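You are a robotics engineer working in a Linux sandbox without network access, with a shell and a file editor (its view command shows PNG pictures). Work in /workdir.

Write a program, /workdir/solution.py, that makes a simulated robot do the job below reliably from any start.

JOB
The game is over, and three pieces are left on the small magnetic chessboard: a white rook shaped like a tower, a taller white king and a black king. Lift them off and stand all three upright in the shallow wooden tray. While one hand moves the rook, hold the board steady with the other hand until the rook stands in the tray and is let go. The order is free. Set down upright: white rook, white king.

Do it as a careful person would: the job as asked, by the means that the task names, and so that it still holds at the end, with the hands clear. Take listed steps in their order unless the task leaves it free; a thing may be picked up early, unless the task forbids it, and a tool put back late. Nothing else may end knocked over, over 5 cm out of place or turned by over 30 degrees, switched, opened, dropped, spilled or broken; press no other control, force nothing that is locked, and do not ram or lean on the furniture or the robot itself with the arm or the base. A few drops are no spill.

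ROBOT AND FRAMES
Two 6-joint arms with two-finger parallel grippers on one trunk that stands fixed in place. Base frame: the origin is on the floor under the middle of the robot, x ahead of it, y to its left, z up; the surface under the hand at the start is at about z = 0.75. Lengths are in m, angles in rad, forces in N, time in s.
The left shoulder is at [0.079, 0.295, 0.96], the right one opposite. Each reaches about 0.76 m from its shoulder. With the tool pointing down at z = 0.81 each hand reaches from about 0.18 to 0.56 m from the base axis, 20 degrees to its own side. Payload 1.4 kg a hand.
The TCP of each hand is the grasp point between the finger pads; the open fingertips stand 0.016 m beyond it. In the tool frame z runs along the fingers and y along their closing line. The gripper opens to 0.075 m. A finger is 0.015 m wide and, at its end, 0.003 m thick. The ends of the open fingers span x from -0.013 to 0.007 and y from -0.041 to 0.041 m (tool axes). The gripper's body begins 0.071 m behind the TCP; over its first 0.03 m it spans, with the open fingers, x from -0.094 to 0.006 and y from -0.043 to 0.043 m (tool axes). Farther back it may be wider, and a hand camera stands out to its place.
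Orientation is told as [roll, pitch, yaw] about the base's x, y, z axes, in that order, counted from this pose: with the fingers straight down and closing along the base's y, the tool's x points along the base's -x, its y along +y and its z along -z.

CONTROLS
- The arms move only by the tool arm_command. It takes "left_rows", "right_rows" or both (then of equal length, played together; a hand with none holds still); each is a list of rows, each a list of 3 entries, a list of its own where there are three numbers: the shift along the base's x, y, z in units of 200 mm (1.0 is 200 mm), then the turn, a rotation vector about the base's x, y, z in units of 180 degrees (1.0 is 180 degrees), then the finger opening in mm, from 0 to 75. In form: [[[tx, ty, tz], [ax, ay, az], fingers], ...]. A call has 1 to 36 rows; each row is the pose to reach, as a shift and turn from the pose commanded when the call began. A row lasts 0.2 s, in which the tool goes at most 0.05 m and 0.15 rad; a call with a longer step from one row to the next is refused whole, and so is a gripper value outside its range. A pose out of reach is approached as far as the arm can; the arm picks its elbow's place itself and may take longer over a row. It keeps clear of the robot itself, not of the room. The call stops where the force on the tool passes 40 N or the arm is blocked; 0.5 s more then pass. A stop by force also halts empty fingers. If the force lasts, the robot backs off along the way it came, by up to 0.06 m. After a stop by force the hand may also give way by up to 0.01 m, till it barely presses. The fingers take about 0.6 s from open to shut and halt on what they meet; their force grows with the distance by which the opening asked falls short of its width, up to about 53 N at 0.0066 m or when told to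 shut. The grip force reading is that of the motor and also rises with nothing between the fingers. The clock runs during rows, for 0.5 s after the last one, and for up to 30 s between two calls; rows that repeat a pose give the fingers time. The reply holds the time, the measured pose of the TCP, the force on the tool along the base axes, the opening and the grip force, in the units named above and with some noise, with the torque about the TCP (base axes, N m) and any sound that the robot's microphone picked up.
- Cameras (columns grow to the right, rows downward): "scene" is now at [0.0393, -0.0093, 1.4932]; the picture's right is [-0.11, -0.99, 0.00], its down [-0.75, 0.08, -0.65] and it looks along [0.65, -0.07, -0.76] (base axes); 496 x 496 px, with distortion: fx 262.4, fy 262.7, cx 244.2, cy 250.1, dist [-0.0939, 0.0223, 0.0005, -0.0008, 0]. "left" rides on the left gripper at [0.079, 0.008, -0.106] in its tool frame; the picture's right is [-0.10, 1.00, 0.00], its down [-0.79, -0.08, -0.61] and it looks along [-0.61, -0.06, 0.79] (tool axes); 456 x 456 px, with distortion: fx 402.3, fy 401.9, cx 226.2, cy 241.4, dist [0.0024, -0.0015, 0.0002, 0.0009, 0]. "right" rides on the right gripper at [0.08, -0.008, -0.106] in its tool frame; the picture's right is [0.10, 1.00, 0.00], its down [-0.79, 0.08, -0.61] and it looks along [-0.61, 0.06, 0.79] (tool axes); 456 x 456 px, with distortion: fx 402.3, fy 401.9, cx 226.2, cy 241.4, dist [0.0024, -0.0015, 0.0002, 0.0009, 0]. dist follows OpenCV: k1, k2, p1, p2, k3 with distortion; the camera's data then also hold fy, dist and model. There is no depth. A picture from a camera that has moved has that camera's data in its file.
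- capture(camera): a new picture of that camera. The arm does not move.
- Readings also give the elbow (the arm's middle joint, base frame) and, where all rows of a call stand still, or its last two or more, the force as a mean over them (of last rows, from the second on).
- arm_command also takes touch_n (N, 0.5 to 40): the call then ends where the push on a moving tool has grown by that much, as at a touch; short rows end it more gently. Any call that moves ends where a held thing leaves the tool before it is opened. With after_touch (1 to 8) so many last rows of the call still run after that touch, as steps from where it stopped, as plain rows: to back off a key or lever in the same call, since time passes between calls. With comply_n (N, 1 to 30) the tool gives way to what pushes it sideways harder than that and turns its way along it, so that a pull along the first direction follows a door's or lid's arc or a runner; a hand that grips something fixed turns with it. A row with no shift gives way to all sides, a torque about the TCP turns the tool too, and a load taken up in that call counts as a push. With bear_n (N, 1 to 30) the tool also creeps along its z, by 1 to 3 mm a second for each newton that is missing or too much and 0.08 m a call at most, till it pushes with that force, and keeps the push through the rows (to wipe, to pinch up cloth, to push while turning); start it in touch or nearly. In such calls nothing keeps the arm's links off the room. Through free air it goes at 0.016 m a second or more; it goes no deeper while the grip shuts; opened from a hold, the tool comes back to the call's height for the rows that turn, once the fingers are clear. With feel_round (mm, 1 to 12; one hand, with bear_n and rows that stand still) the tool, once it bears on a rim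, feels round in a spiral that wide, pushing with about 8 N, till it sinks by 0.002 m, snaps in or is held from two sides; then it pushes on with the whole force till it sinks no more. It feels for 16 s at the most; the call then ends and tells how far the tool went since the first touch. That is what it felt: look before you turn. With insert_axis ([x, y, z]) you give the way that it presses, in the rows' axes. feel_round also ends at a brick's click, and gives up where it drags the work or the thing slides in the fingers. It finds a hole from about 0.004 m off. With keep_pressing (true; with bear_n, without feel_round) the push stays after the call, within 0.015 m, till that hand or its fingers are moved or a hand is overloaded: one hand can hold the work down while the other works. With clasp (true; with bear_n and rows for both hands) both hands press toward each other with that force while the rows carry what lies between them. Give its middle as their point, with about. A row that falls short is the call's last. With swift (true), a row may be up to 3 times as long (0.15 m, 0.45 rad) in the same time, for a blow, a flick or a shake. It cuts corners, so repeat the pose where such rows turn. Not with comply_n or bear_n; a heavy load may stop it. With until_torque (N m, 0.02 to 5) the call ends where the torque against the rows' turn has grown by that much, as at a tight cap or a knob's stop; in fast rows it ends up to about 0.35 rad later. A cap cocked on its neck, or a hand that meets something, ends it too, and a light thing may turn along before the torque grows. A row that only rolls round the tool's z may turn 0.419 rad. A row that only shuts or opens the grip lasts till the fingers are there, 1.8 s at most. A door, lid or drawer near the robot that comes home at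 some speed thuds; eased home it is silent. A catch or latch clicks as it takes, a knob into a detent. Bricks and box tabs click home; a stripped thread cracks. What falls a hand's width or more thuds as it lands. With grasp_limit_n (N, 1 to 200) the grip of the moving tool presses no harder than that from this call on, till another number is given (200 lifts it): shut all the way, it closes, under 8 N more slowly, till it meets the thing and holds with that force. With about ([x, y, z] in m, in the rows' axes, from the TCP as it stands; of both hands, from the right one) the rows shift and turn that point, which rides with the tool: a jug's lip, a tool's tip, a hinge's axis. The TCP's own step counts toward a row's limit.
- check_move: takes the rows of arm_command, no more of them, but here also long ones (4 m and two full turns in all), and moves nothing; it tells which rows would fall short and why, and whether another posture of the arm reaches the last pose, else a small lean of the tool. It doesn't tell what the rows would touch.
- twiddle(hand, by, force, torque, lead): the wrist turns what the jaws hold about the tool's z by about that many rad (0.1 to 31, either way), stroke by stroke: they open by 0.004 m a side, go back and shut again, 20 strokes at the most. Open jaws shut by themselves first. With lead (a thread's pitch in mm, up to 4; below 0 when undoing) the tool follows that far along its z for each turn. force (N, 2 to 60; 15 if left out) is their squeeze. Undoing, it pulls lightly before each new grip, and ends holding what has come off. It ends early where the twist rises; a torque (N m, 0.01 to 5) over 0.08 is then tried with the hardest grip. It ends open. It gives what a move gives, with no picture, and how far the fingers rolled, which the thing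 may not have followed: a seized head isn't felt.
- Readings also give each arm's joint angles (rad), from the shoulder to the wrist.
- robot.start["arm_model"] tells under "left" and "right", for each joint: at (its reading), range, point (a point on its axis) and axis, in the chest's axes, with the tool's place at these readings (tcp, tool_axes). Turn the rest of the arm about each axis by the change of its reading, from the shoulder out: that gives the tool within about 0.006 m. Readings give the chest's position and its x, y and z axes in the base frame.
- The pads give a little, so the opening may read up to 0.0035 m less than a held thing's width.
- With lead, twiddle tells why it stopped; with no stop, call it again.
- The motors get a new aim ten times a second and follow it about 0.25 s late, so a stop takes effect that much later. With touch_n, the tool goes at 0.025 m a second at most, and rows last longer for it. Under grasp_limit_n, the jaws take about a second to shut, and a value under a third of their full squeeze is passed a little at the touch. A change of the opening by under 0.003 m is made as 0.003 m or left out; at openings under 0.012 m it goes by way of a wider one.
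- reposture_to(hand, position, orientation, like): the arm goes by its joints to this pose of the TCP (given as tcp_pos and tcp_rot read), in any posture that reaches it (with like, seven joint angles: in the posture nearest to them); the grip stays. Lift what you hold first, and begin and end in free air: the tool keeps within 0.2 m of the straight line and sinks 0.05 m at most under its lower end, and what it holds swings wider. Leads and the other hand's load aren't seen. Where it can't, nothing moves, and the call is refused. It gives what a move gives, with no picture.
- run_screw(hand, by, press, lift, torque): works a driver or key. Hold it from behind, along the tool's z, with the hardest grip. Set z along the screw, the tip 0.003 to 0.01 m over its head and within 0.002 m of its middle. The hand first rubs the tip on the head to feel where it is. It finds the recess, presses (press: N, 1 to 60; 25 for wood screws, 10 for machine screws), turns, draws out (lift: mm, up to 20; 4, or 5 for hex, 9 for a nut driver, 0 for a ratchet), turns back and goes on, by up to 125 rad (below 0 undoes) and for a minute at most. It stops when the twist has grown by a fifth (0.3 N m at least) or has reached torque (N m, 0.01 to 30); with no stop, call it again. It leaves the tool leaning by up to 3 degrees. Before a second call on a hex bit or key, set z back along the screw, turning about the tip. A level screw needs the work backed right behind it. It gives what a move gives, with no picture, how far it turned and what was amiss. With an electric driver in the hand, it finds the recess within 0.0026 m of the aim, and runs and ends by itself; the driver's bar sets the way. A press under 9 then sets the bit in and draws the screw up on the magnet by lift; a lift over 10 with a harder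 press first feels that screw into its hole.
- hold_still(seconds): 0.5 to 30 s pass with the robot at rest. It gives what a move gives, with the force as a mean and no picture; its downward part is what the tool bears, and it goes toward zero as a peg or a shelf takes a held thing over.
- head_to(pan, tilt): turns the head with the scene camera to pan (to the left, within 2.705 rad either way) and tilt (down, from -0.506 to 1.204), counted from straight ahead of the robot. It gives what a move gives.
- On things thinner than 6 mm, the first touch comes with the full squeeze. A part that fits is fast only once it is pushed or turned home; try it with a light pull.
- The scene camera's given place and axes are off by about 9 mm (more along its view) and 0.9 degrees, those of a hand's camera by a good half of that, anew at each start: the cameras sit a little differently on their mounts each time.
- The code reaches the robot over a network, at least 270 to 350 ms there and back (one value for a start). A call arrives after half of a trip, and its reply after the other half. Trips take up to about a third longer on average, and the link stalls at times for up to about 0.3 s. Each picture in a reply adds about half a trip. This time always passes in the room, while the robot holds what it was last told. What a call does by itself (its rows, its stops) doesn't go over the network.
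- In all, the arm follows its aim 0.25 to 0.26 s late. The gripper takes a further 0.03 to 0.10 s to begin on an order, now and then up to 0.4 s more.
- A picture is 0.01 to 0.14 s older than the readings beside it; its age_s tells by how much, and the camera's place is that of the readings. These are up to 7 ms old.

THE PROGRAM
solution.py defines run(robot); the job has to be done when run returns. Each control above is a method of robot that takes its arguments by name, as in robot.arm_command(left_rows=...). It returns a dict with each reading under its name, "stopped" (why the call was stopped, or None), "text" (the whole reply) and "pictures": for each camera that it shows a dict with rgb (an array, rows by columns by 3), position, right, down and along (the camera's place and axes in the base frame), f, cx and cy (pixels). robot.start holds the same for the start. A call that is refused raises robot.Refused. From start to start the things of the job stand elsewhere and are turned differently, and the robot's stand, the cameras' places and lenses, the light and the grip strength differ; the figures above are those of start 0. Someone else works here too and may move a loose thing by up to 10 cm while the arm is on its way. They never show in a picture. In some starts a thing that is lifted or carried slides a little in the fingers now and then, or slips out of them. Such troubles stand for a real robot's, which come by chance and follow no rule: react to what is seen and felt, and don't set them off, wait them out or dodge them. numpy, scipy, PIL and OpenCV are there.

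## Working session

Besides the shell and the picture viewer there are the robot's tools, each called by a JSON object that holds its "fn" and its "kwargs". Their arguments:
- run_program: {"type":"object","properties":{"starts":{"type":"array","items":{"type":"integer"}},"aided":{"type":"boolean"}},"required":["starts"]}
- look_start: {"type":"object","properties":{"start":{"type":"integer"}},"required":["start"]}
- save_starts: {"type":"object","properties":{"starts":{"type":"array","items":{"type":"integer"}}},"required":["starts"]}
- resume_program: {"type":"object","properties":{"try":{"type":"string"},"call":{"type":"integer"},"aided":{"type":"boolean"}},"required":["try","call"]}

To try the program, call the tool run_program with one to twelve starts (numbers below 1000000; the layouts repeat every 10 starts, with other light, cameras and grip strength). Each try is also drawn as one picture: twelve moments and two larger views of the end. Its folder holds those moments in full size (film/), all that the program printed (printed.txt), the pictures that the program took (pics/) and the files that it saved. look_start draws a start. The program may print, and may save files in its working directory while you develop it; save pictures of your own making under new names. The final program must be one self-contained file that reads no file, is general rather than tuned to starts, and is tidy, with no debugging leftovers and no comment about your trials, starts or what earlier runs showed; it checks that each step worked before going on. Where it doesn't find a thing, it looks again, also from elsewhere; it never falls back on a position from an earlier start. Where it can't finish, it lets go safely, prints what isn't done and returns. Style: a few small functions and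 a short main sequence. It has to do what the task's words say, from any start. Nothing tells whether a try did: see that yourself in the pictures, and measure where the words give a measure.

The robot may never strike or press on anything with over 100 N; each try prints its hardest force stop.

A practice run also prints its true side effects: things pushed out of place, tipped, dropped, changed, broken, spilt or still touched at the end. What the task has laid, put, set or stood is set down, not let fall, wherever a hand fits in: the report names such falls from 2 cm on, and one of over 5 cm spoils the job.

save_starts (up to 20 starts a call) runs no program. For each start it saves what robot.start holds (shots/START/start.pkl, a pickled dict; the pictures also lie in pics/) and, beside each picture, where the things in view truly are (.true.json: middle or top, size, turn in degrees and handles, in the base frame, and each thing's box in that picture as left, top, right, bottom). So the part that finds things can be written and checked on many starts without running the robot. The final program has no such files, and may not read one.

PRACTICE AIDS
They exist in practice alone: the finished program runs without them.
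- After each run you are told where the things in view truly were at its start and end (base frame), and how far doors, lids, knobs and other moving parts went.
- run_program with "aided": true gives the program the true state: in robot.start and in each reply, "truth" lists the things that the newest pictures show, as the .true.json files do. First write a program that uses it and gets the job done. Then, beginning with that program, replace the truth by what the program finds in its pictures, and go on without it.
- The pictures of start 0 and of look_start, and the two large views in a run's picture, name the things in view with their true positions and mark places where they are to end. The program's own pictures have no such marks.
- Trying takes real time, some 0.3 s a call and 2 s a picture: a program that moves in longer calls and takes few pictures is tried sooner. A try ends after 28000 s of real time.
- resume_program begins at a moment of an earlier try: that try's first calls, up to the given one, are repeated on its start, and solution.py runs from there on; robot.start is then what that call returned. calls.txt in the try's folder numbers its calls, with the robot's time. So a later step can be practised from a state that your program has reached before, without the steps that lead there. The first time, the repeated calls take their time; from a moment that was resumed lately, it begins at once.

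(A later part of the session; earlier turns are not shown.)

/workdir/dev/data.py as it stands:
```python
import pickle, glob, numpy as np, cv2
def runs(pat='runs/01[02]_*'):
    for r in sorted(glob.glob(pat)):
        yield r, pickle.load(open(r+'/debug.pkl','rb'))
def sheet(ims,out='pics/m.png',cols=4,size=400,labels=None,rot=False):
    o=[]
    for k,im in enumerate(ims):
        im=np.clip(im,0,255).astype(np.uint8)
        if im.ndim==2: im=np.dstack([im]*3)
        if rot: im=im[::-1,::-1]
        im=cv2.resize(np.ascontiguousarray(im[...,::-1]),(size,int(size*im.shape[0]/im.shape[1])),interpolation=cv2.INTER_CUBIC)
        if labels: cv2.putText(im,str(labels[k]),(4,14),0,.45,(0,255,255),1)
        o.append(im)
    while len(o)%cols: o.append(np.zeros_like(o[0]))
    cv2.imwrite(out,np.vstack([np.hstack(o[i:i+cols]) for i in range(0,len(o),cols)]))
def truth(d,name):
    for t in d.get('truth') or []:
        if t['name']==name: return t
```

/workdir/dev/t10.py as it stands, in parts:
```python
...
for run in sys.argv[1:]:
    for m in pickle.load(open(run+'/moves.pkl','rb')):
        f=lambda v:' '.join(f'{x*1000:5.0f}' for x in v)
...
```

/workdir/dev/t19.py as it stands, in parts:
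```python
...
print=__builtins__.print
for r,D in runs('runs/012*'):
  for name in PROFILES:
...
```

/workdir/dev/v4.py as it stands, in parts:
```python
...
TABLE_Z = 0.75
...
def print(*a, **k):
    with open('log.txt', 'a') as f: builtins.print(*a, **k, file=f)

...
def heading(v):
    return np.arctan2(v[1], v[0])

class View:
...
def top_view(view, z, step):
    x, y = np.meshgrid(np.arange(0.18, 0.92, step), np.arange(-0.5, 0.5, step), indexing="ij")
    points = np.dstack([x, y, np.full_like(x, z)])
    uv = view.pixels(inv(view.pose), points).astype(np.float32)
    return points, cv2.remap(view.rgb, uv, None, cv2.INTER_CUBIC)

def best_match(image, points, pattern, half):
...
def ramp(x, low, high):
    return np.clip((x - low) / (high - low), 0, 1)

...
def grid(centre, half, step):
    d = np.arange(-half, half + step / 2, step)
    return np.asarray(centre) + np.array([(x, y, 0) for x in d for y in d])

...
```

```bash
cd /workdir && grep -A14 "PICK black" runs/012_start1/log.txt | cut -c1-170; grep -A14 "PICK black" runs/012_start11/log.txt | cut -c1-170;  grep -A14 "PICK white rook" runs/012_start13/log.txt | cut -c1-170; grep -A14 "PICK black" runs/012_start13/log.txt | cut -c1-170
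```

```text
PICK black king left [-18.  47.]
  t=117.3 left move [ 385.5 -205.2 -160.2] miss [-1.1 -1.2 -1.3] [ 0.2  0.1 -0.1] F [6.3, -2.2, 0.6] op 0.0208 
[fit 61/73]   sight left dz -4.8 [0.5 0.5] board [-0.3 -3. ] 0.1
  t=120.0 left move [-1.4 -4.2  3.5] miss [ 3.2 -0.5  6.6] [-0.4 -1.   0.2] F [-5.2, 2.0, 0.4] op 0.0208 
[fit 60/74]   sight left dz 0.3 [-0.1  0. ] board [-0.3 -0.5] -0.0
  t=122.8 left move [ 2.8 -0.9  6.4] miss [-1.4 -0.5 -0.3] [ 0.   0.3 -0.4] F [6.7, -1.9, -1.2] op 0.0208 
[fit 56/68]   sight left dz -0.6 [ 0.1 -0. ] board [0.4 0.1] 0.0
   piece 0.43 [ 1.  -0.2  0. ]
  t=126.3 left move [ -0.9  -0.4 -27.8] miss [-0.5  0.6 -6.2] [ 0.2  0.6 -0. ] F [-10.1, 2.9, -0.8] op 0.0208 
  t=128.6 left move [-0.4  0.6 -6.2] miss [-0.6  0.8 -3.4] [-0.1  0.   0.2] F [-10.6, 4.1, 1.0] op 0.0208 
  t=130.6 left move [-0.6  0.8 -3.4] miss [ 1.1 -0.8  6. ] [-0.1 -0.4 -0.1] F [-7.6, 2.8, 0.1] op 0.0208 
  t=133.6 left grip 0 0.0032 17.0 None [ 2.4 -1.6  3.9]
   TRUTH folding chessboard [667. 154. 755. -92.   0.]
   TRUTH black king [690.  94. 773. -91.   1.]
   TRUTH white king [692. 130. 773. -92.   0.]
PICK black king left [-18.  47.]
  t=105.8 left move [ 386.1 -205.  -161.7] miss [-2.9 -0.  -1.7] [ 0.1  0.2 -0.1] F [-7.3, 2.9, -0.1] op 0.0211 
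[fit 50/60]   sight left dz -3.9 [0.4 0.4] board [ 0.1 -1.9] 0.1
  t=108.5 left move [-2.8 -2.   2.2] miss [ 2.1 -2.5  4.1] [-0.4 -0.7 -0.2] F [-7.1, 2.5, -0.9] op 0.0211 
[fit 55/67]   sight left dz -0.3 [0.1 0.1] board [ 0.1 -0. ] 0.1
  t=111.2 left move [ 2.2 -2.5  4.4] miss [0.3 0.7 2.8] [ 0.1 -0.2  0.1] F [-10.6, 4.0, 0.2] op 0.0211 
[fit 49/62]   sight left dz -0.5 [ 0. -0.] board [0.3 0.1] -0.1
   piece 0.45 [ 2. -1.  0.]
  t=114.9 left move [  0.5   0.9 -24.7] miss [-0.2  0.3 -3.6] [-0.1  0.2  0.2] F [-13.5, 3.7, 0.5] op 0.0211 
  t=117.0 left move [-0.2  0.4 -3.6] miss [-2.3  1.1 -5.1] [ 0.3  0.6 -0. ] F [-2.5, 0.6, -0.2] op 0.0211 
  t=119.1 left move [-2.2  1.1 -5.1] miss [ 4.5 -1.1  7.1] [-0.3 -0.8 -0. ] F [-8.7, 3.0, -0.1] op 0.0211 
  t=122.1 left grip 0 0.0037 20.6 None [1.1 0.1 0.7]
   TRUTH folding chessboard [670. 148. 755. -90.   0.]
   TRUTH black king [697.  93. 773. -90.   1.]
   TRUTH white king [696. 125. 773. -90.   0.]
PICK white rook right [27. 47.]
  t=52.5 right move [ 84.5  65.  -58.7] miss [-0.7  1.5 -0.7] [ 0.1 -0.3 -0.1] F [-6.8, -2.4, -0.3] op 0.0207 
[fit 88/110]   sight right dz 2.0 [-0.  -0.1] board [ 4.3 -0.9] -0.6
  t=55.1 right move [ 3.   1.2 -2.7] miss [-0.5 -0.6 -2.8] [-0.1  0.5 -0. ] F [4.9, 2.6, -0.3] op 0.0207 
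[fit 86/112]   sight right dz -0.5 [-0.1 -0. ] board [ 0.  -0.2] -0.0
   piece 0.29 [1.8 1.4 0. ]
  t=58.8 right move [ -0.6  -0.7 -30.4] miss [0.5 0.5 2. ] [ 0.1 -0.2  0.2] F [-6.1, -3.4, 0.6] op 0.0207 
  t=62.1 right grip 0 0.0062 17.9 None [2.7 0.9 3.8]
  t=65.7 right move [ 0.  0. 28.] miss [3.3 0.4 7.3] [ 0.5 -0.8 -0.3] F [1.3, 0.0, -0.5] op 0.0062 
   TRUTH white rook [646.  -7. 790. -98.   1.]
[fit 85/103]   sight right dz 0.0 [0.1 0. ] board [0.1 0.4] 0.1
   believed [649.1  -5.1 781.6]
  t=70.5 right move [-117.    36.3    7.3] miss [ 0.3  0.7 -1.2] [-0.2  0.1  0.3] F [-3.3, -2.4, 0.8] op 0.0062 
   TRUTH white rook [529.  30. 800. -90.   0.]
  t=73.7 right move [  0.3   0.7 -21.2] miss [0.6 2.1 1.6] [ 0.5 -0.4 -0. ] F [-2.1, -0.4, -1.3] op 0.0062 
PICK black king right [25. 56.]
  t=99.9 right move [161.3 -39.5  -5.6] miss [ 0.8 -2.  -1.4] [0.1 0.1 0.1] F [4.0, 1.8, -0.5] op 0.0212 
   TRUTH black king [698.  -7. 773. -91.   0.]
   TRUTH white king [698.  24. 773. -91.   0.]
[fit 74/95]   sight right dz 0.2 [-0.   0.1] board [ 3.  -2.1] -0.6
  t=102.5 right move [ 3.3 -4.  -1.6] miss [-0.2  0.6 -1. ] [-0. -0. -0.] F [-2.6, -0.7, 1.8] op 0.0212 
[fit 68/91]   sight right dz 0.6 [-0. -0.] board [ 0.7 -0. ] 0.1
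   piece 0.29 [2. 1. 0.]
  t=106.0 right move [  0.5   0.6 -29.7] miss [-2.4 -1.2 -3.2] [-0.3  0.5  0.1] F [1.5, 1.1, -0.6] op 0.0212 
  t=108.1 right move [-2.5 -1.2 -3.2] miss [ 3.5 -1.   6.6] [ 0.3 -0.5 -0.4] F [1.1, -0.5, 0.7] op 0.0212 
  t=110.4 right move [ 3.5 -1.   6.6] miss [0.7 2.6 3.3] [ 0.1 -0.6  0.3] F [-7.2, -3.2, 0.6] op 0.0212 
  t=113.2 right grip 0 0.0035 16.9 None [4.  1.9 9.6]
   TRUTH folding chessboard [675.  53. 755. -89.   0.]
   TRUTH black king [704.  -7. 778. -89.   1.]
   TRUTH white king [701.  31. 773. -89.   0.]
```

```bash
cd /workdir && python3 - <<'E'
import sys; sys.path.insert(0,'dev')
from data import *
ims=[];lab=[]
for r,name in (('1','black king'),('11','black king'),('13','white rook'),('13','black king'),('5','white king'),('7','white king')):
    D=pickle.load(open(f'runs/012_start{r}/debug.pkl','rb'))
    for t in ('grasp','gripped','lifted','near tray','down','released'):
        d=[d for d in D if d.get('tag')==t+' '+name][0]
        ims.append(d['picture']['rgb'][140:260,170:290]); lab.append(r+' '+t)
sheet(ims,cols=6,size=260,labels=lab,rot=True)
E
```

```text
(no output)
```

View /workdir/pics/m.png

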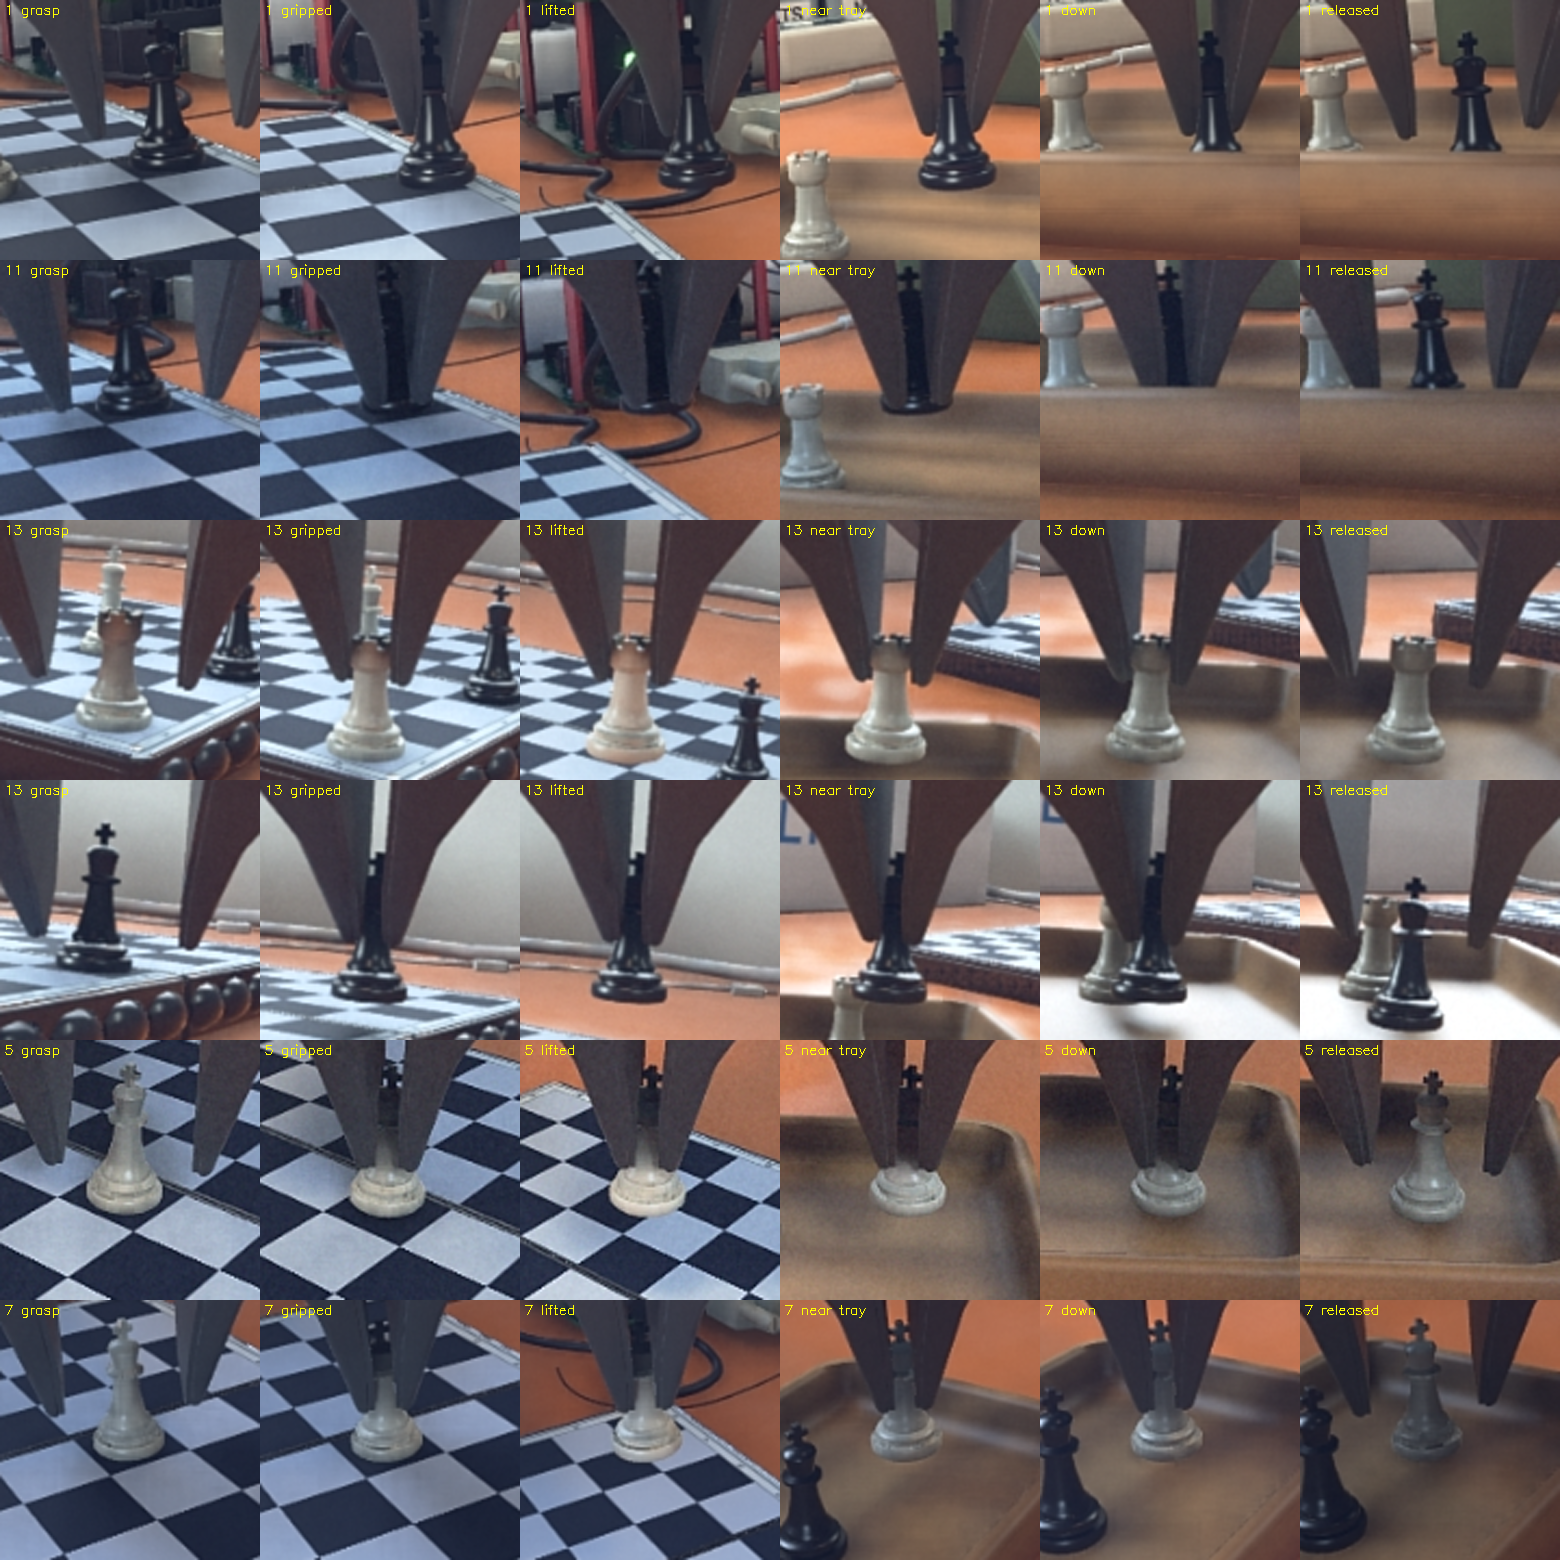

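```bash
cd /workdir && cat > dev/t20.py <<'E'
import pickle,glob,numpy as np
import matplotlib; matplotlib.use('Agg')
import matplotlib.pyplot as plt
M=[]
for r in sorted(glob.glob('runs/012*')):
    for m in pickle.load(open(r+'/moves.pkl','rb')):
        m['run']=r[9:]; M.append(m)
fig,ax=plt.subplots(2,3,figsize=(16,9))
for j in range(3):
    k=j+1
    dq=np.array([(m['q']-m['q0'])[k] for m in M])*1000
    err=np.array([(m['got']-m['q'])[k] for m in M])*1000
    lead=np.array([m['lead'][k] for m in M])
    el=np.array([m['q'][2] for m in M])
    s=ax[0,j].scatter(np.arcsinh(dq/10),err,c=el,s=12,cmap='jet'); ax[0,j].grid(); ax[0,j].set_ylim(-15,15); ax[0,j].set_title(f'j{k+1} err vs asinh(dq/10)')
    ax[1,j].scatter(el,err*np.sign(lead),c=np.log(abs(dq)+1),s=12,cmap='jet'); ax[1,j].grid(); ax[1,j].set_ylim(-15,15); ax[1,j].set_title('overshoot vs elbow')
plt.colorbar(s)
plt.tight_layout(); plt.savefig('pics/m.png',dpi=85)
E
python3 dev/t20.py
```

```text
Traceback (most recent call last):
  File "/workdir/dev/t20.py", line 2, in <module>
    import matplotlib; matplotlib.use('Agg')
    ^^^^^^^^^^^^^^^^^
ModuleNotFoundError: No module named 'matplotlib'
```

View /workdir/pics/m.png

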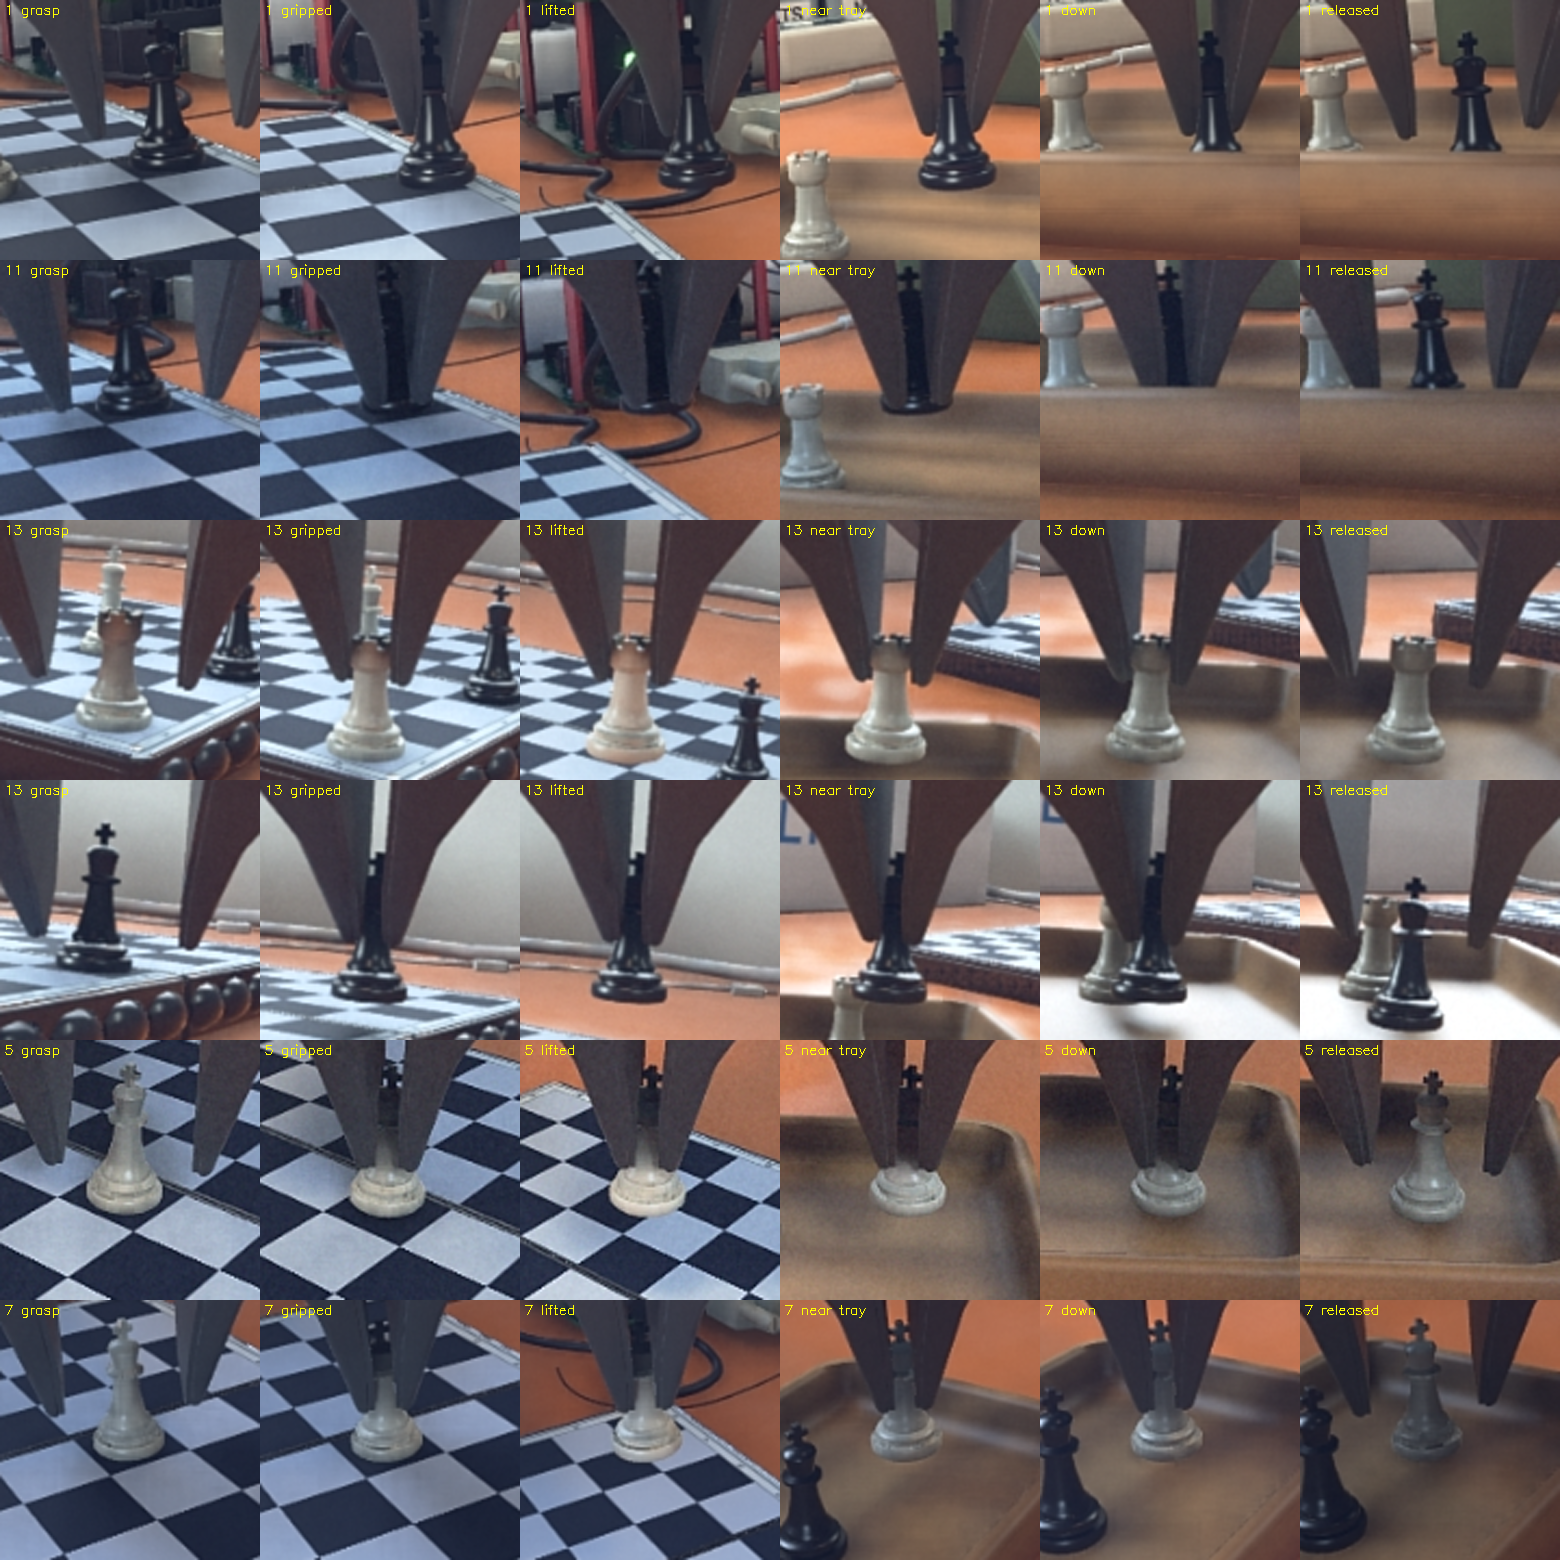

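```bash
cd /workdir && cat > dev/t20.py <<'E'
import pickle,glob,numpy as np
np.set_printoptions(precision=1,suppress=True,linewidth=200)
A=[];B=[];C=[]
for r in sorted(glob.glob('runs/012*')):
  M=pickle.load(open(r+'/moves.pkl','rb'))
  for h in ('left','right'):
    S=[m for m in M if m['hand']==h]
    for a,b in zip(S,S[1:]):
        if abs(a['got']-b['q0']).max()>2e-3: continue
        A.append(a['got']-a['q']); B.append(b['got']-b['q']); C.append(b['lead'])
A,B,C=np.array(A)*1e3,np.array(B)*1e3,np.array(C)*1e3
print(len(A),'std',B.std(0))
for j in range(6):
    X=np.c_[A[:,j],np.sign(C[:,j]),np.ones(len(A))]
    c=np.linalg.lstsq(X,B[:,j],rcond=None)[0]
    print(j,np.round(c,2).tolist(),(B[:,j]-X@c).std().round(2))
M=pickle.load(open('runs/012_start11/moves.pkl','rb'))
for m in [m for m in M if m['hand']=='left'][6:18]:
    print('dq',(m['q']-m['q0'])[1:4]*1e3,'err',(m['got']-m['q'])[1:4]*1e3,'lead',m['lead'][1:4]*1e3,'elbow',m['q'][2].round(2))
E
python3 dev/t20.py; grep -n "lead" dev/v3.py | head -20; head -c 1500 runs/012_start11/calls.txt
```

```text
273 std [2.5 6.9 9.  7.6 2.9 2.8]
0 [-0.53, -1.18, 0.14] 1.98
1 [-0.32, 1.23, -1.17] 6.15
2 [-0.26, 2.62, -0.75] 8.06
3 [-0.33, 1.9, 2.06] 6.8
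4 [-0.36, -0.06, -0.38] 2.71
5 [-0.39, 0.74, 0.24] 2.41
dq [-1012.    774.9   878.4] err [-11.   -8.9  10.6] lead [-15.5   9.    9.5] elbow 1.82
dq [ 1151.9  -961.9 -1002.7] err [ 13.1 -31.1  15.7] lead [15.5 -9.  -9.5] elbow 0.85
dq [-20.7  35.  -18.5] err [ 4.7  0.  11.5] lead [-15.5   9.   -9.5] elbow 0.85
dq [ -4.4   0.5 -12.1] err [ 2.4  3.5 -6.9] lead [-15.5   0.   -9.5] elbow 0.86
dq [ 38.7  24.7 -65.3] err [-5.7  1.3  2.3] lead [15.5  9.  -9.5] elbow 0.88
dq [ 7.  -1.1 -2.9] err [-5.  -3.9 -2.1] lead [15.5 -9.  -9.5] elbow 0.88
dq [3.9 6.  1.1] err [ 1.1 16.  -3.1] lead [15.5  9.   9.5] elbow 0.89
dq [-46.4 -22.1  68.5] err [ 15.4 -20.9   4.5] lead [-15.5  -9.    9.5] elbow 0.88
dq [-463.6  886.1 -424. ] err [-9.4  5.9  7. ] lead [-15.5   9.   -9.5] elbow 1.75
dq [ 57.5   5.5 -66.4] err [-3.5  1.5  5.4] lead [15.5  9.  -9.5] elbow 1.76
dq [ 52.6   5.8 -62.2] err [ -3.6  -2.8 -10.8] lead [15.5  9.  -9.5] elbow 1.76
dq [-98.1 -17.  115.1] err [ 7.1 -0.  -4.1] lead [-15.5  -9.    9.5] elbow 1.74
308:        self.lead = np.zeros(6)
368:        q, lead, aims = q0, np.zeros(6), []
374:            lead = np.where(abs(ahead - q) * count > 1e-3, np.sign(ahead - q) * PLAY, lead)
375:            aims += [ahead + lead] if aims else [q + lead, ahead + lead]
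377:        reply = self.follow(q0, aims + [q + lead, q])
378:        MOVES.append(dict(hand=self.name, q0=q0, q=q, got=self.angles(), lead0=0 * lead, lead=lead))
386:        lead = -force * self.forward(q)[1][2] / STIFFNESS
388:        reply = self.follow(q + self.lead, [q + self.lead + part * (lead - self.lead) for part in (0.25, 0.5, 0.75, 1, 1, 1)])
389:        self.lead = (q + lead - self.angles()) * (force > 0)
1 3.0 s arm_command
2 6.6 s arm_command
3 8.1 s head_to
4 8.4 s capture
5 9.7 s capture
6 15.2 s arm_command
7 15.5 s capture
8 16.1 s capture
9 21.2 s arm_command
10 21.6 s capture
11 27.8 s arm_command
12 28.1 s capture
13 28.7 s capture
14 33.6 s arm_command
15 38.9 s arm_command
16 39.2 s capture
17 42.7 s arm_command
18 44.8 s arm_command
19 46.9 s arm_command
20 47.2 s capture
21 51.9 s arm_command
22 52.3 s capture
23 55.4 s arm_command
24 55.7 s capture
25 58.9 s arm_command
26 59.2 s capture
27 62.5 s arm_command
28 62.8 s capture
29 69.3 s arm_command
30 69.7 s capture
31 72.6 s arm_command
32 73.0 s capture
33 76.4 s arm_command
34 76.8 s capture
35 78.7 s arm_command
36 79.0 s capture
37 82.5 s arm_command
38 82.8 s capture
39 83.3 s capture
40 85.6 s arm_command
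41 88.5 s arm_command
42 93.4 s arm_command
43 99.7 s arm_command
44 105.8 s arm_command
45 106.2 s capture
46 108.5 s arm_command
47 108.8 s capture
48 111.2 s arm_command
49 111.6 s capture
50 114.9 s arm_command
51 117.0 s arm_command
52 119.1 s arm_command
53 119.4 s capture
54 122.1 s arm_command
55 122.4 s capture
56 125.7 s arm_command
57 126.1 s capture
58 132.8 s arm_command
59 133.2 s capture
60 136.0 s arm_command
61 136.4 s capture
62 139.9 s arm_command
63 140.3 s capture
64 142.1 s arm_command
65 142.5 s capture
66 145.9 s arm_command
67 146.3 s capture
68 151.4 s arm_command
69 151.8 s capture
70 154.1 s arm_command
71 154.4 s capture
72 157.6 s arm_command
73 159.7 s arm_command
74 161.8 s
```

```bash
cd /workdir && cat > dev/t20.py <<'E'
import pickle,glob,numpy as np
np.set_printoptions(precision=1,suppress=True,linewidth=200)
for r in ('runs/012_start11','runs/012_start13'):
  M=pickle.load(open(r+'/moves.pkl','rb'))
  cmd=None
  for m in [m for m in M if m['hand']=='right']:
    if cmd is None: cmd=m['q0']
    cmd=cmd+m['q']-m['q0']
    print('dq',(m['q']-m['q0'])[:4]*1e3,'\terr',(m['got']-m['q'])[:4]*1e3,'\tresid',(m['got']-cmd)[:4]*1e3,'\tlead',np.sign(m['lead'][:4]).astype(int),'elbow',m['q'][2].round(2))
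  print()
E
python3 dev/t20.py
```

```text
dq [-619.1 -363.7  335.    32.3] 	err [ 1.1 -2.3  3.   4.7] 	resid [ 1.1 -2.3  3.   4.7] 	lead [-1 -1  1  1] elbow 1.82
dq [  633.5   936.8 -1048.7  -572.8] 	err [ -3.5  14.2 -12.3  -1.2] 	resid [ -4.4  11.8 -11.3   3.5] 	lead [ 1  1 -1  1] elbow 0.77
dq [ -77.7 -431.7  708.  -275.2] 	err [ 2.7 -6.3  3.  -0.8] 	resid [-1.7  5.5 -8.3  2.6] 	lead [-1 -1  1 -1] elbow 1.47
dq [  35.6  781.  -846.2 -222.8] 	err [-2.6  1.  -7.8  4.8] 	resid [ -4.3   6.5 -16.1   7.5] 	lead [ 1  1 -1  1] elbow 0.62
dq [  1.5  62.3  -5.8 -57.9] 	err [ 0.5  0.7 -8.2  4.9] 	resid [ -3.7   7.2 -24.3  12.4] 	lead [ 1  1 -1 -1] elbow 0.61
dq [  0.  -49.8 -10.9  60.7] 	err [-0.  -1.2 10.9 -4.7] 	resid [-3.7  6.  -6.3  4.6] 	lead [ 0 -1 -1  1] elbow 0.6
dq [ -83.7 -758.7 1424.3 -598.2] 	err [ 3.7 -4.3  1.7  4.2] 	resid [-0.   1.7 -4.6  8.9] 	lead [-1 -1  1 -1] elbow 2.03
dq [ -3.8  62.4   4.4 -67.4] 	err [-2.2  4.6 -0.4  1.4] 	resid [-2.2  6.4 -5.  10.2] 	lead [-1  1  1 -1] elbow 2.04
dq [  1.4  58.5   3.2 -68.3] 	err [ 0.6 -2.5  1.8 -3.7] 	resid [-1.6  3.9 -3.2  6.6] 	lead [ 1  1  1 -1] elbow 2.04
dq [   0.  -119.7  -10.1  129.8] 	err [-0.  -3.3 -3.9  1.2] 	resid [-1.6  0.5 -7.1  6.8] 	lead [ 0 -1 -1  1] elbow 2.03
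dq [-512.  -531.9 -226.8 1674. ] 	err [ 1.  10.9 -0.2  3. ] 	resid [-0.7 11.4 -7.3  9.8] 	lead [-1  1 -1  1] elbow 1.8
dq [ 538.4  451.7  -27.1 -904.7] 	err [ 0.6 -4.7  6.1 -6.3] 	resid [-0.1  2.7 -1.2  1.4] 	lead [ 1  1 -1 -1] elbow 1.78
dq [-540.1 -455.2   21.5  909.1] 	err [  1.1 -10.8   2.5   1.9] 	resid [ 1.  -8.1  1.3  3.4] 	lead [-1 -1 -1  1] elbow 1.8

dq [-522.  -195.4  221.4  -24.2] 	err [-7.  -7.6  1.6  3.2] 	resid [-7.  -7.6  1.6  3.2] 	lead [-1 -1  1 -1] elbow 1.82
dq [  516.2  1093.7 -1168.   -601.3] 	err [  0.8  30.3 -51.   24.3] 	resid [ -6.2  24.7 -50.5  27.5] 	lead [ 1  1 -1  1] elbow 0.65
dq [ -94.7 -451.1  793.1 -340.4] 	err [ 5.7 -3.9 13.9 -5.6] 	resid [ -0.5  20.8 -36.6  21.9] 	lead [-1 -1  1 -1] elbow 1.39
dq [  49.1  464.  -558.   -35.3] 	err [ -4.1   5.  -18.   18.3] 	resid [ -6.6  25.8 -56.6  40.1] 	lead [ 1  1 -1  1] elbow 0.85
dq [  1.5  21.3 -29.3   4.1] 	err [  0.5  -7.3  10.3 -11.1] 	resid [ -6.1  18.5 -46.3  29.1] 	lead [ 1  1 -1  1] elbow 0.8
dq [ -1.1  49.8  19.2 -61.2] 	err [ 1.1  4.2 -3.2  5.2] 	resid [ -5.   22.8 -49.5  34.3] 	lead [-1  1  1 -1] elbow 0.83
dq [ -0.  -42.8 -27.8  70.6] 	err [2.  9.8 3.8 4.4] 	resid [ -5.   30.5 -51.7  31.7] 	lead [ 0 -1 -1  1] elbow 0.79
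dq [ 148.1 -388.6  737.6 -364.9] 	err [-0.1 -7.4  7.4 -5.1] 	resid [ -5.2  23.1 -44.3  26.6] 	lead [ 1 -1  1 -1] elbow 1.53
dq [  0.3  48.7   3.4 -48. ] 	err [-1.3  2.3 -1.4  8. ] 	resid [ -6.5  25.4 -45.7  34.5] 	lead [ 0  1  1 -1] elbow 1.54
dq [  2.3  44.4   8.7 -63.8] 	err [ 0.7 -8.4  0.3  0.8] 	resid [ -5.7  17.  -45.4  35.4] 	lead [ 1  1  1 -1] elbow 1.55
dq [ -0.  -87.3 -20.4 107.7] 	err [ 0.   8.3 -2.6 -2.7] 	resid [ -5.7  24.3 -47.9  30.7] 	lead [ 0 -1 -1  1] elbow 1.53
dq [-181.8  499.  -867.4  229.2] 	err [ 3.8 -0.  -3.6  2.8] 	resid [ -2.   22.3 -51.5  33.5] 	lead [-1  1 -1  1] elbow 0.66
dq [ -7.5  14.2 -21.8   7.2] 	err [-1.5 -5.2  5.8 -0.2] 	resid [ -3.5  17.1 -45.7  33.3] 	lead [-1  1 -1  1] elbow 0.64
dq [  0.4  60.6  -3.7 -57.1] 	err [ -0.4  11.4 -29.3   8.1] 	resid [ -3.8  28.5 -74.9  41.4] 	lead [ 0  1 -1 -1] elbow 0.64
dq [-0.2 -6.  17.6 -0.9] 	err [  4.2  -1.   24.4 -13.1] 	resid [  0.4  27.5 -50.6  28.3] 	lead [ 0 -1  1 -1] elbow 0.63
dq [ -2.8  -0.8 -18.1   8.8] 	err [-4.2  3.8 -4.9 10.2] 	resid [ -3.8  31.3 -55.4  38.5] 	lead [-1  0 -1  1] elbow 0.63
dq [ -0.  -49.2 -12.4  61.6] 	err [-2.   5.2  5.4 17.4] 	resid [ -5.8  26.5 -48.   36.9] 	lead [ 0 -1 -1  1] elbow 0.62
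dq [ 173.  -633.1 1185.2 -510. ] 	err [-0.   0.1 -2.2 -9. ] 	resid [ -5.8  26.6 -50.2  27.9] 	lead [ 1 -1  1 -1] elbow 1.81
dq [  0.4  52.4  10.8 -52.1] 	err [ 1.6 -5.4  5.2  7.1] 	resid [ -4.2  21.3 -45.1  35. ] 	lead [ 0  1  1 -1] elbow 1.82
dq [ -0.8  59.9  -4.6 -61.1] 	err [-1.2 -3.9 -7.4 -1.9] 	resid [ -5.4  17.4 -52.5  33.1] 	lead [ 0  1 -1 -1] elbow 1.82
dq [  -0. -104.  -11.  115.] 	err [0. 2. 0. 4.] 	resid [ -5.4  19.4 -50.5  37.1] 	lead [ 0 -1 -1  1] elbow 1.8
dq [-593.  -656.8   23.2 1563.1] 	err [  6.  -13.2   2.8  -1.1] 	resid [  0.6   6.2 -47.7  36. ] 	lead [-1 -1 -1  1] elbow 1.82
dq [ 615.7  727.5 -446.4 -742.7] 	err [ -1.7   8.5 -17.6  13.7] 	resid [ -2.1  16.7 -63.3  47.7] 	lead [ 1  1 -1 -1] elbow 1.38
dq [-618.6 -725.2  460.5  732. ] 	err [ -2.4 -12.8  14.5  -8. ] 	resid [ -4.5   3.9 -48.7  39.7] 	lead [-1 -1 -1  1] elbow 1.83
```

```bash
cd /workdir && for r in runs/012*; do echo $r; grep -B1 "grip 0" $r/log.txt | grep -v "^--" | sed -e 's/.*miss \(\[[^]]*\]\).*F \(\[[^]]*\]\).*/miss \1 F \2/' -e 's/.*grip 0/ ->/' | paste - - ; done; grep -h PICK runs/012*/log.txt | awk '{print $NF}' | tr '\n' ' '
```

```text
runs/012_start1
   TRUTH white rook [648.  96. 770. -99.   0.]	 -> 0.006 17.2 None [0.2 0.4 0.4]
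miss [ 1.1 -0.8  6. ] F [-7.6, 2.8, 0.1]	 -> 0.0032 17.0 None [ 2.4 -1.6  3.9]
miss [ 0.  -0.2  1.2] F [11.8, -3.2, -1.7]	 -> 0.0036 16.0 None [ 2.4 -1.3  2.9]
runs/012_start10
miss [ 0.4 -0.6 -2.2] F [-3.4, -3.3, -0.3]	 -> 0.0061 17.1 None [0.2 0.6 1.5]
miss [-0.5 -0.1 -2.4] F [-8.2, 2.9, 0.4]	 -> 0.0034 18.7 None [ 1.3 -1.2  0.8]
miss [1.4 0.4 1.6] F [4.8, -3.1, -0.9]	 -> 0.0036 16.3 None [1.  0.5 1. ]
runs/012_start11
miss [ 0.4 -1.7 -1.6] F [3.3, 1.5, 1.3]	 -> 0.0061 17.6 None [-0.4 -0.9 -2.5]
miss [ 4.5 -1.1  7.1] F [-8.7, 3.0, -0.1]	 -> 0.0037 20.6 None [1.1 0.1 0.7]
miss [ 0.9 -0.1  3.2] F [7.2, -1.7, -1.2]	 -> 0.0037 12.7 None [ 4.9 -1.7  7.7]
runs/012_start13
miss [0.5 0.5 2. ] F [-6.1, -3.4, 0.6]	 -> 0.0062 17.9 None [2.7 0.9 3.8]
miss [0.7 2.6 3.3] F [-7.2, -3.2, 0.6]	 -> 0.0035 16.9 None [4.  1.9 9.6]
miss [-0.6 -0.9  1.5] F [2.2, -0.8, -2.5]	 -> 0.0035 19.1 None [ 1.5 -0.4  2.2]
runs/012_start2
   TRUTH black king [644.  -5. 773. -90.   0.]	 -> 0.0063 19.0 None [-0.1 -1.4 -1.8]
miss [-0.3  0.6  2.1] F [0.0, 0.7, -0.8]	 -> 0.0036 13.1 None [3.5 1.4 4. ]
miss [ 1.4 -0.6 -2.2] F [-5.0, 2.2, -0.8]	 -> 0.0036 19.6 None [ 1.9 -1.3  3. ]
runs/012_start5
miss [-2.1 -0.4 -1. ] F [0.0, 0.0, -0.8]	 -> 0.0059 15.9 None [ 0.8 -0.1  0.3]
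miss [1.1 1.2 1. ] F [2.9, 2.3, -1.2]	 -> 0.0037 16.4 None [-0.2  0.7  0.5]
miss [0.9 0.6 1.8] F [-6.6, -5.7, -0.4]	 -> 0.0037 15.7 None [1.  1.  1.5]
runs/012_start6
miss [4.  2.1 2. ] F [-3.9, -3.0, 0.5]	 -> 0.0061 16.1 None [1.7 1.2 2.3]
miss [ 0.6 -1.5 -2. ] F [-6.8, 3.4, -0.4]	 -> 0.0036 18.3 None [ 1.6 -0.8  2.8]
miss [0.7 0.7 0.9] F [-1.7, 1.0, 0.6]	 -> 0.0036 15.6 None [-0.  -0.2  0.2]
runs/012_start7
miss [ 0.9 -0.7  0.5] F [-1.2, -0.7, -0.1]	 -> 0.0061 18.4 None [ 0.7 -0.4 -0.1]
miss [ 0.1 -0.2 -0.3] F [5.1, -3.0, -1.2]	 -> 0.0035 17.6 None [ 0.4 -1.6  0.6]
miss [-0.1  0.2  0.9] F [-0.3, -1.2, -0.6]	 -> 0.0035 22.9 None [ 0.  -0.5  0.2]
runs/012_start8
miss [-0.6  0.6  1.1] F [2.7, 2.0, 0.4]	 -> 0.0062 11.5 None [-0.3 -0.3  0.3]
miss [ 0.4 -0.2  0.3] F [8.1, 5.0, -0.8]	 -> 0.0039 10.3 None [ 0.7 -0.6 -0.2]
miss [-1.4  0.6  0.1] F [0.0, -1.2, -0.3]	 -> 0.0 0.0 None [ 0.   0.1 -0.1]
runs/012_start9
miss [ 0.7 -0.8  1.7] F [-5.3, -3.6, 0.6]	 -> 0.006 21.2 None [ 1.2 -1.1  1.4]
miss [ 1.3  0.8 -0.6] F [-1.5, -1.6, -1.9]	 -> 0.0037 10.7 None [0.3 0.1 0.8]
miss [ 0.2 -0.3  1.8] F [1.0, 0.9, 0.1]	 -> 0.0035 23.0 None [1.2 0.6 1.8]
56.] 47.] 45.] 32.] 33.] 30.] 56.] 47.] 46.] 47.] 56.] 53.] 42.] 49.] 45.] 30.] 30.] 30.] 31.] 31.] 30.] 32.] 30.] 30.] 30.] 30.] 30.] 38.] 47.] 50.] 
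```

```bash
cd /workdir && cat > dev/tray.py <<'E'
import sys; sys.path.insert(0,'dev')
from data import *
from v4 import *
from scipy.optimize import minimize
print=__builtins__['print'] if isinstance(__builtins__,dict) else __builtins__.print
TRAY_HALF=np.array([0.055,0.0325]); TRAY_FLOOR=0.004; TRAY_RIM=0.010
def yellowness(rgb, blur):
    r, g, b = np.moveaxis(cv2.GaussianBlur(rgb, (0, 0), blur), 2, 0)
    return ((g - b) / np.maximum(r - b, 10)).clip(0, 0.8)

def find_tray(view):
    points, rgb = top_view(view, TABLE_Z + 0.007, 0.002)
    table = cv2.medianBlur(rgb.clip(0, 255).astype(np.uint8), 91).astype(np.float32)
    red, green, blue = np.moveaxis(np.log((rgb.clip(0) + 10) / (table + 10)), 2, 0)
    wood = ramp(-red, 0.03, 0.15) * ramp(green - red + 0.25*(red-blue), 0, 0.08) * (rgb[..., 0] > 1.03 * rgb[..., 1]) * (rgb[..., 1] > rgb[..., 2])
    def block(x, y):
        out = np.maximum(abs(x) - TRAY_HALF[0], abs(y) - TRAY_HALF[1])
        inside, around = out < 0, (out > 0.003) & (out < 0.015)
        return inside / inside.sum() - around / around.sum()
    score, tray = best_match(wood, points, block, 0.09)
    return score, tray, wood
if __name__=='__main__':
  ims=[]
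  for r,D in runs('runs/01[02]*'):
    for d in D:
      if d['camera']=='scene':
        v=View(d['picture']); s,T,wood=find_tray(v)
        t=truth(d,'wooden piece tray')
        print(r[5:],round(s,2),((T[:2,3]-t['centre'][:2])*1000).round(),round((np.degrees(heading(T[:,0]))-t['yaw']+90)%180-90))
        ims.append(wood[::-1,::-1]*255)
  sheet(ims[::2][:12],cols=4,size=380)
E
python3 dev/tray.py
```

```text
010_start1 0.74 [-10. -17.] 0
010_start1 0.63 [-10. -11.] 2
010_start3 0.45 [-5.  2.] -1
010_start3 0.51 [-3.  3.] -2
010_start4 0.78 [-1. 11.] 5
010_start4 0.81 [-3. 11.] 5
012_start1 0.76 [-10. -17.] 0
012_start1 0.87 [-10. -17.] 0
012_start10 0.8 [-12. -12.] 7
012_start10 0.79 [-12. -12.] 9
012_start11 0.9 [4. 7.] 0
012_start11 0.9 [4. 7.] 0
012_start13 0.61 [ 1. -8.] -1
012_start13 0.69 [ -1. -10.] -1
012_start2 0.81 [-6. 13.] -2
012_start2 0.8 [-6. 13.] 0
012_start5 0.84 [5. 2.] 0
012_start5 0.88 [5. 2.] 0
012_start6 0.88 [-5.  0.] 0
012_start6 0.84 [-3.  0.] -1
012_start7 0.87 [  0. -10.] 1
012_start7 0.86 [  0. -10.] 1
012_start8 0.91 [ -7. -22.] 1Traceback (most recent call last):
  File "/workdir/dev/tray.py", line 29, in <module>
    print(r[5:],round(s,2),((T[:2,3]-t['centre'][:2])*1000).round(),round((np.degrees(heading(T[:,0]))-t['yaw']+90)%180-90))
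                                     ~^^^^^^^^^^
TypeError: 'NoneType' object is not subscriptable
```

```bash
cd /workdir && ls shots | tr '\n' ' '; cat > dev/t21.py <<'E'
from tray import *
ims=[];lab=[]
for r,D in runs('runs/01[02]*'):
    d=D[0]; v=View(d['picture']); s,T,wood=find_tray(v)
    if r[5:] in ('010_start3','012_start13','012_start10','012_start1'):
        ims+=[top_view(v,0.757,0.002)[1][::-1,::-1],wood[::-1,::-1]*255]; lab+=[r,'']
sheet(ims,cols=4,size=450,labels=lab)
E
python3 dev/t21.py
```

```text
0 1 10 11 12 13 14 15 16 17 18 19 2 3 4 5 6 7 8 9 
```

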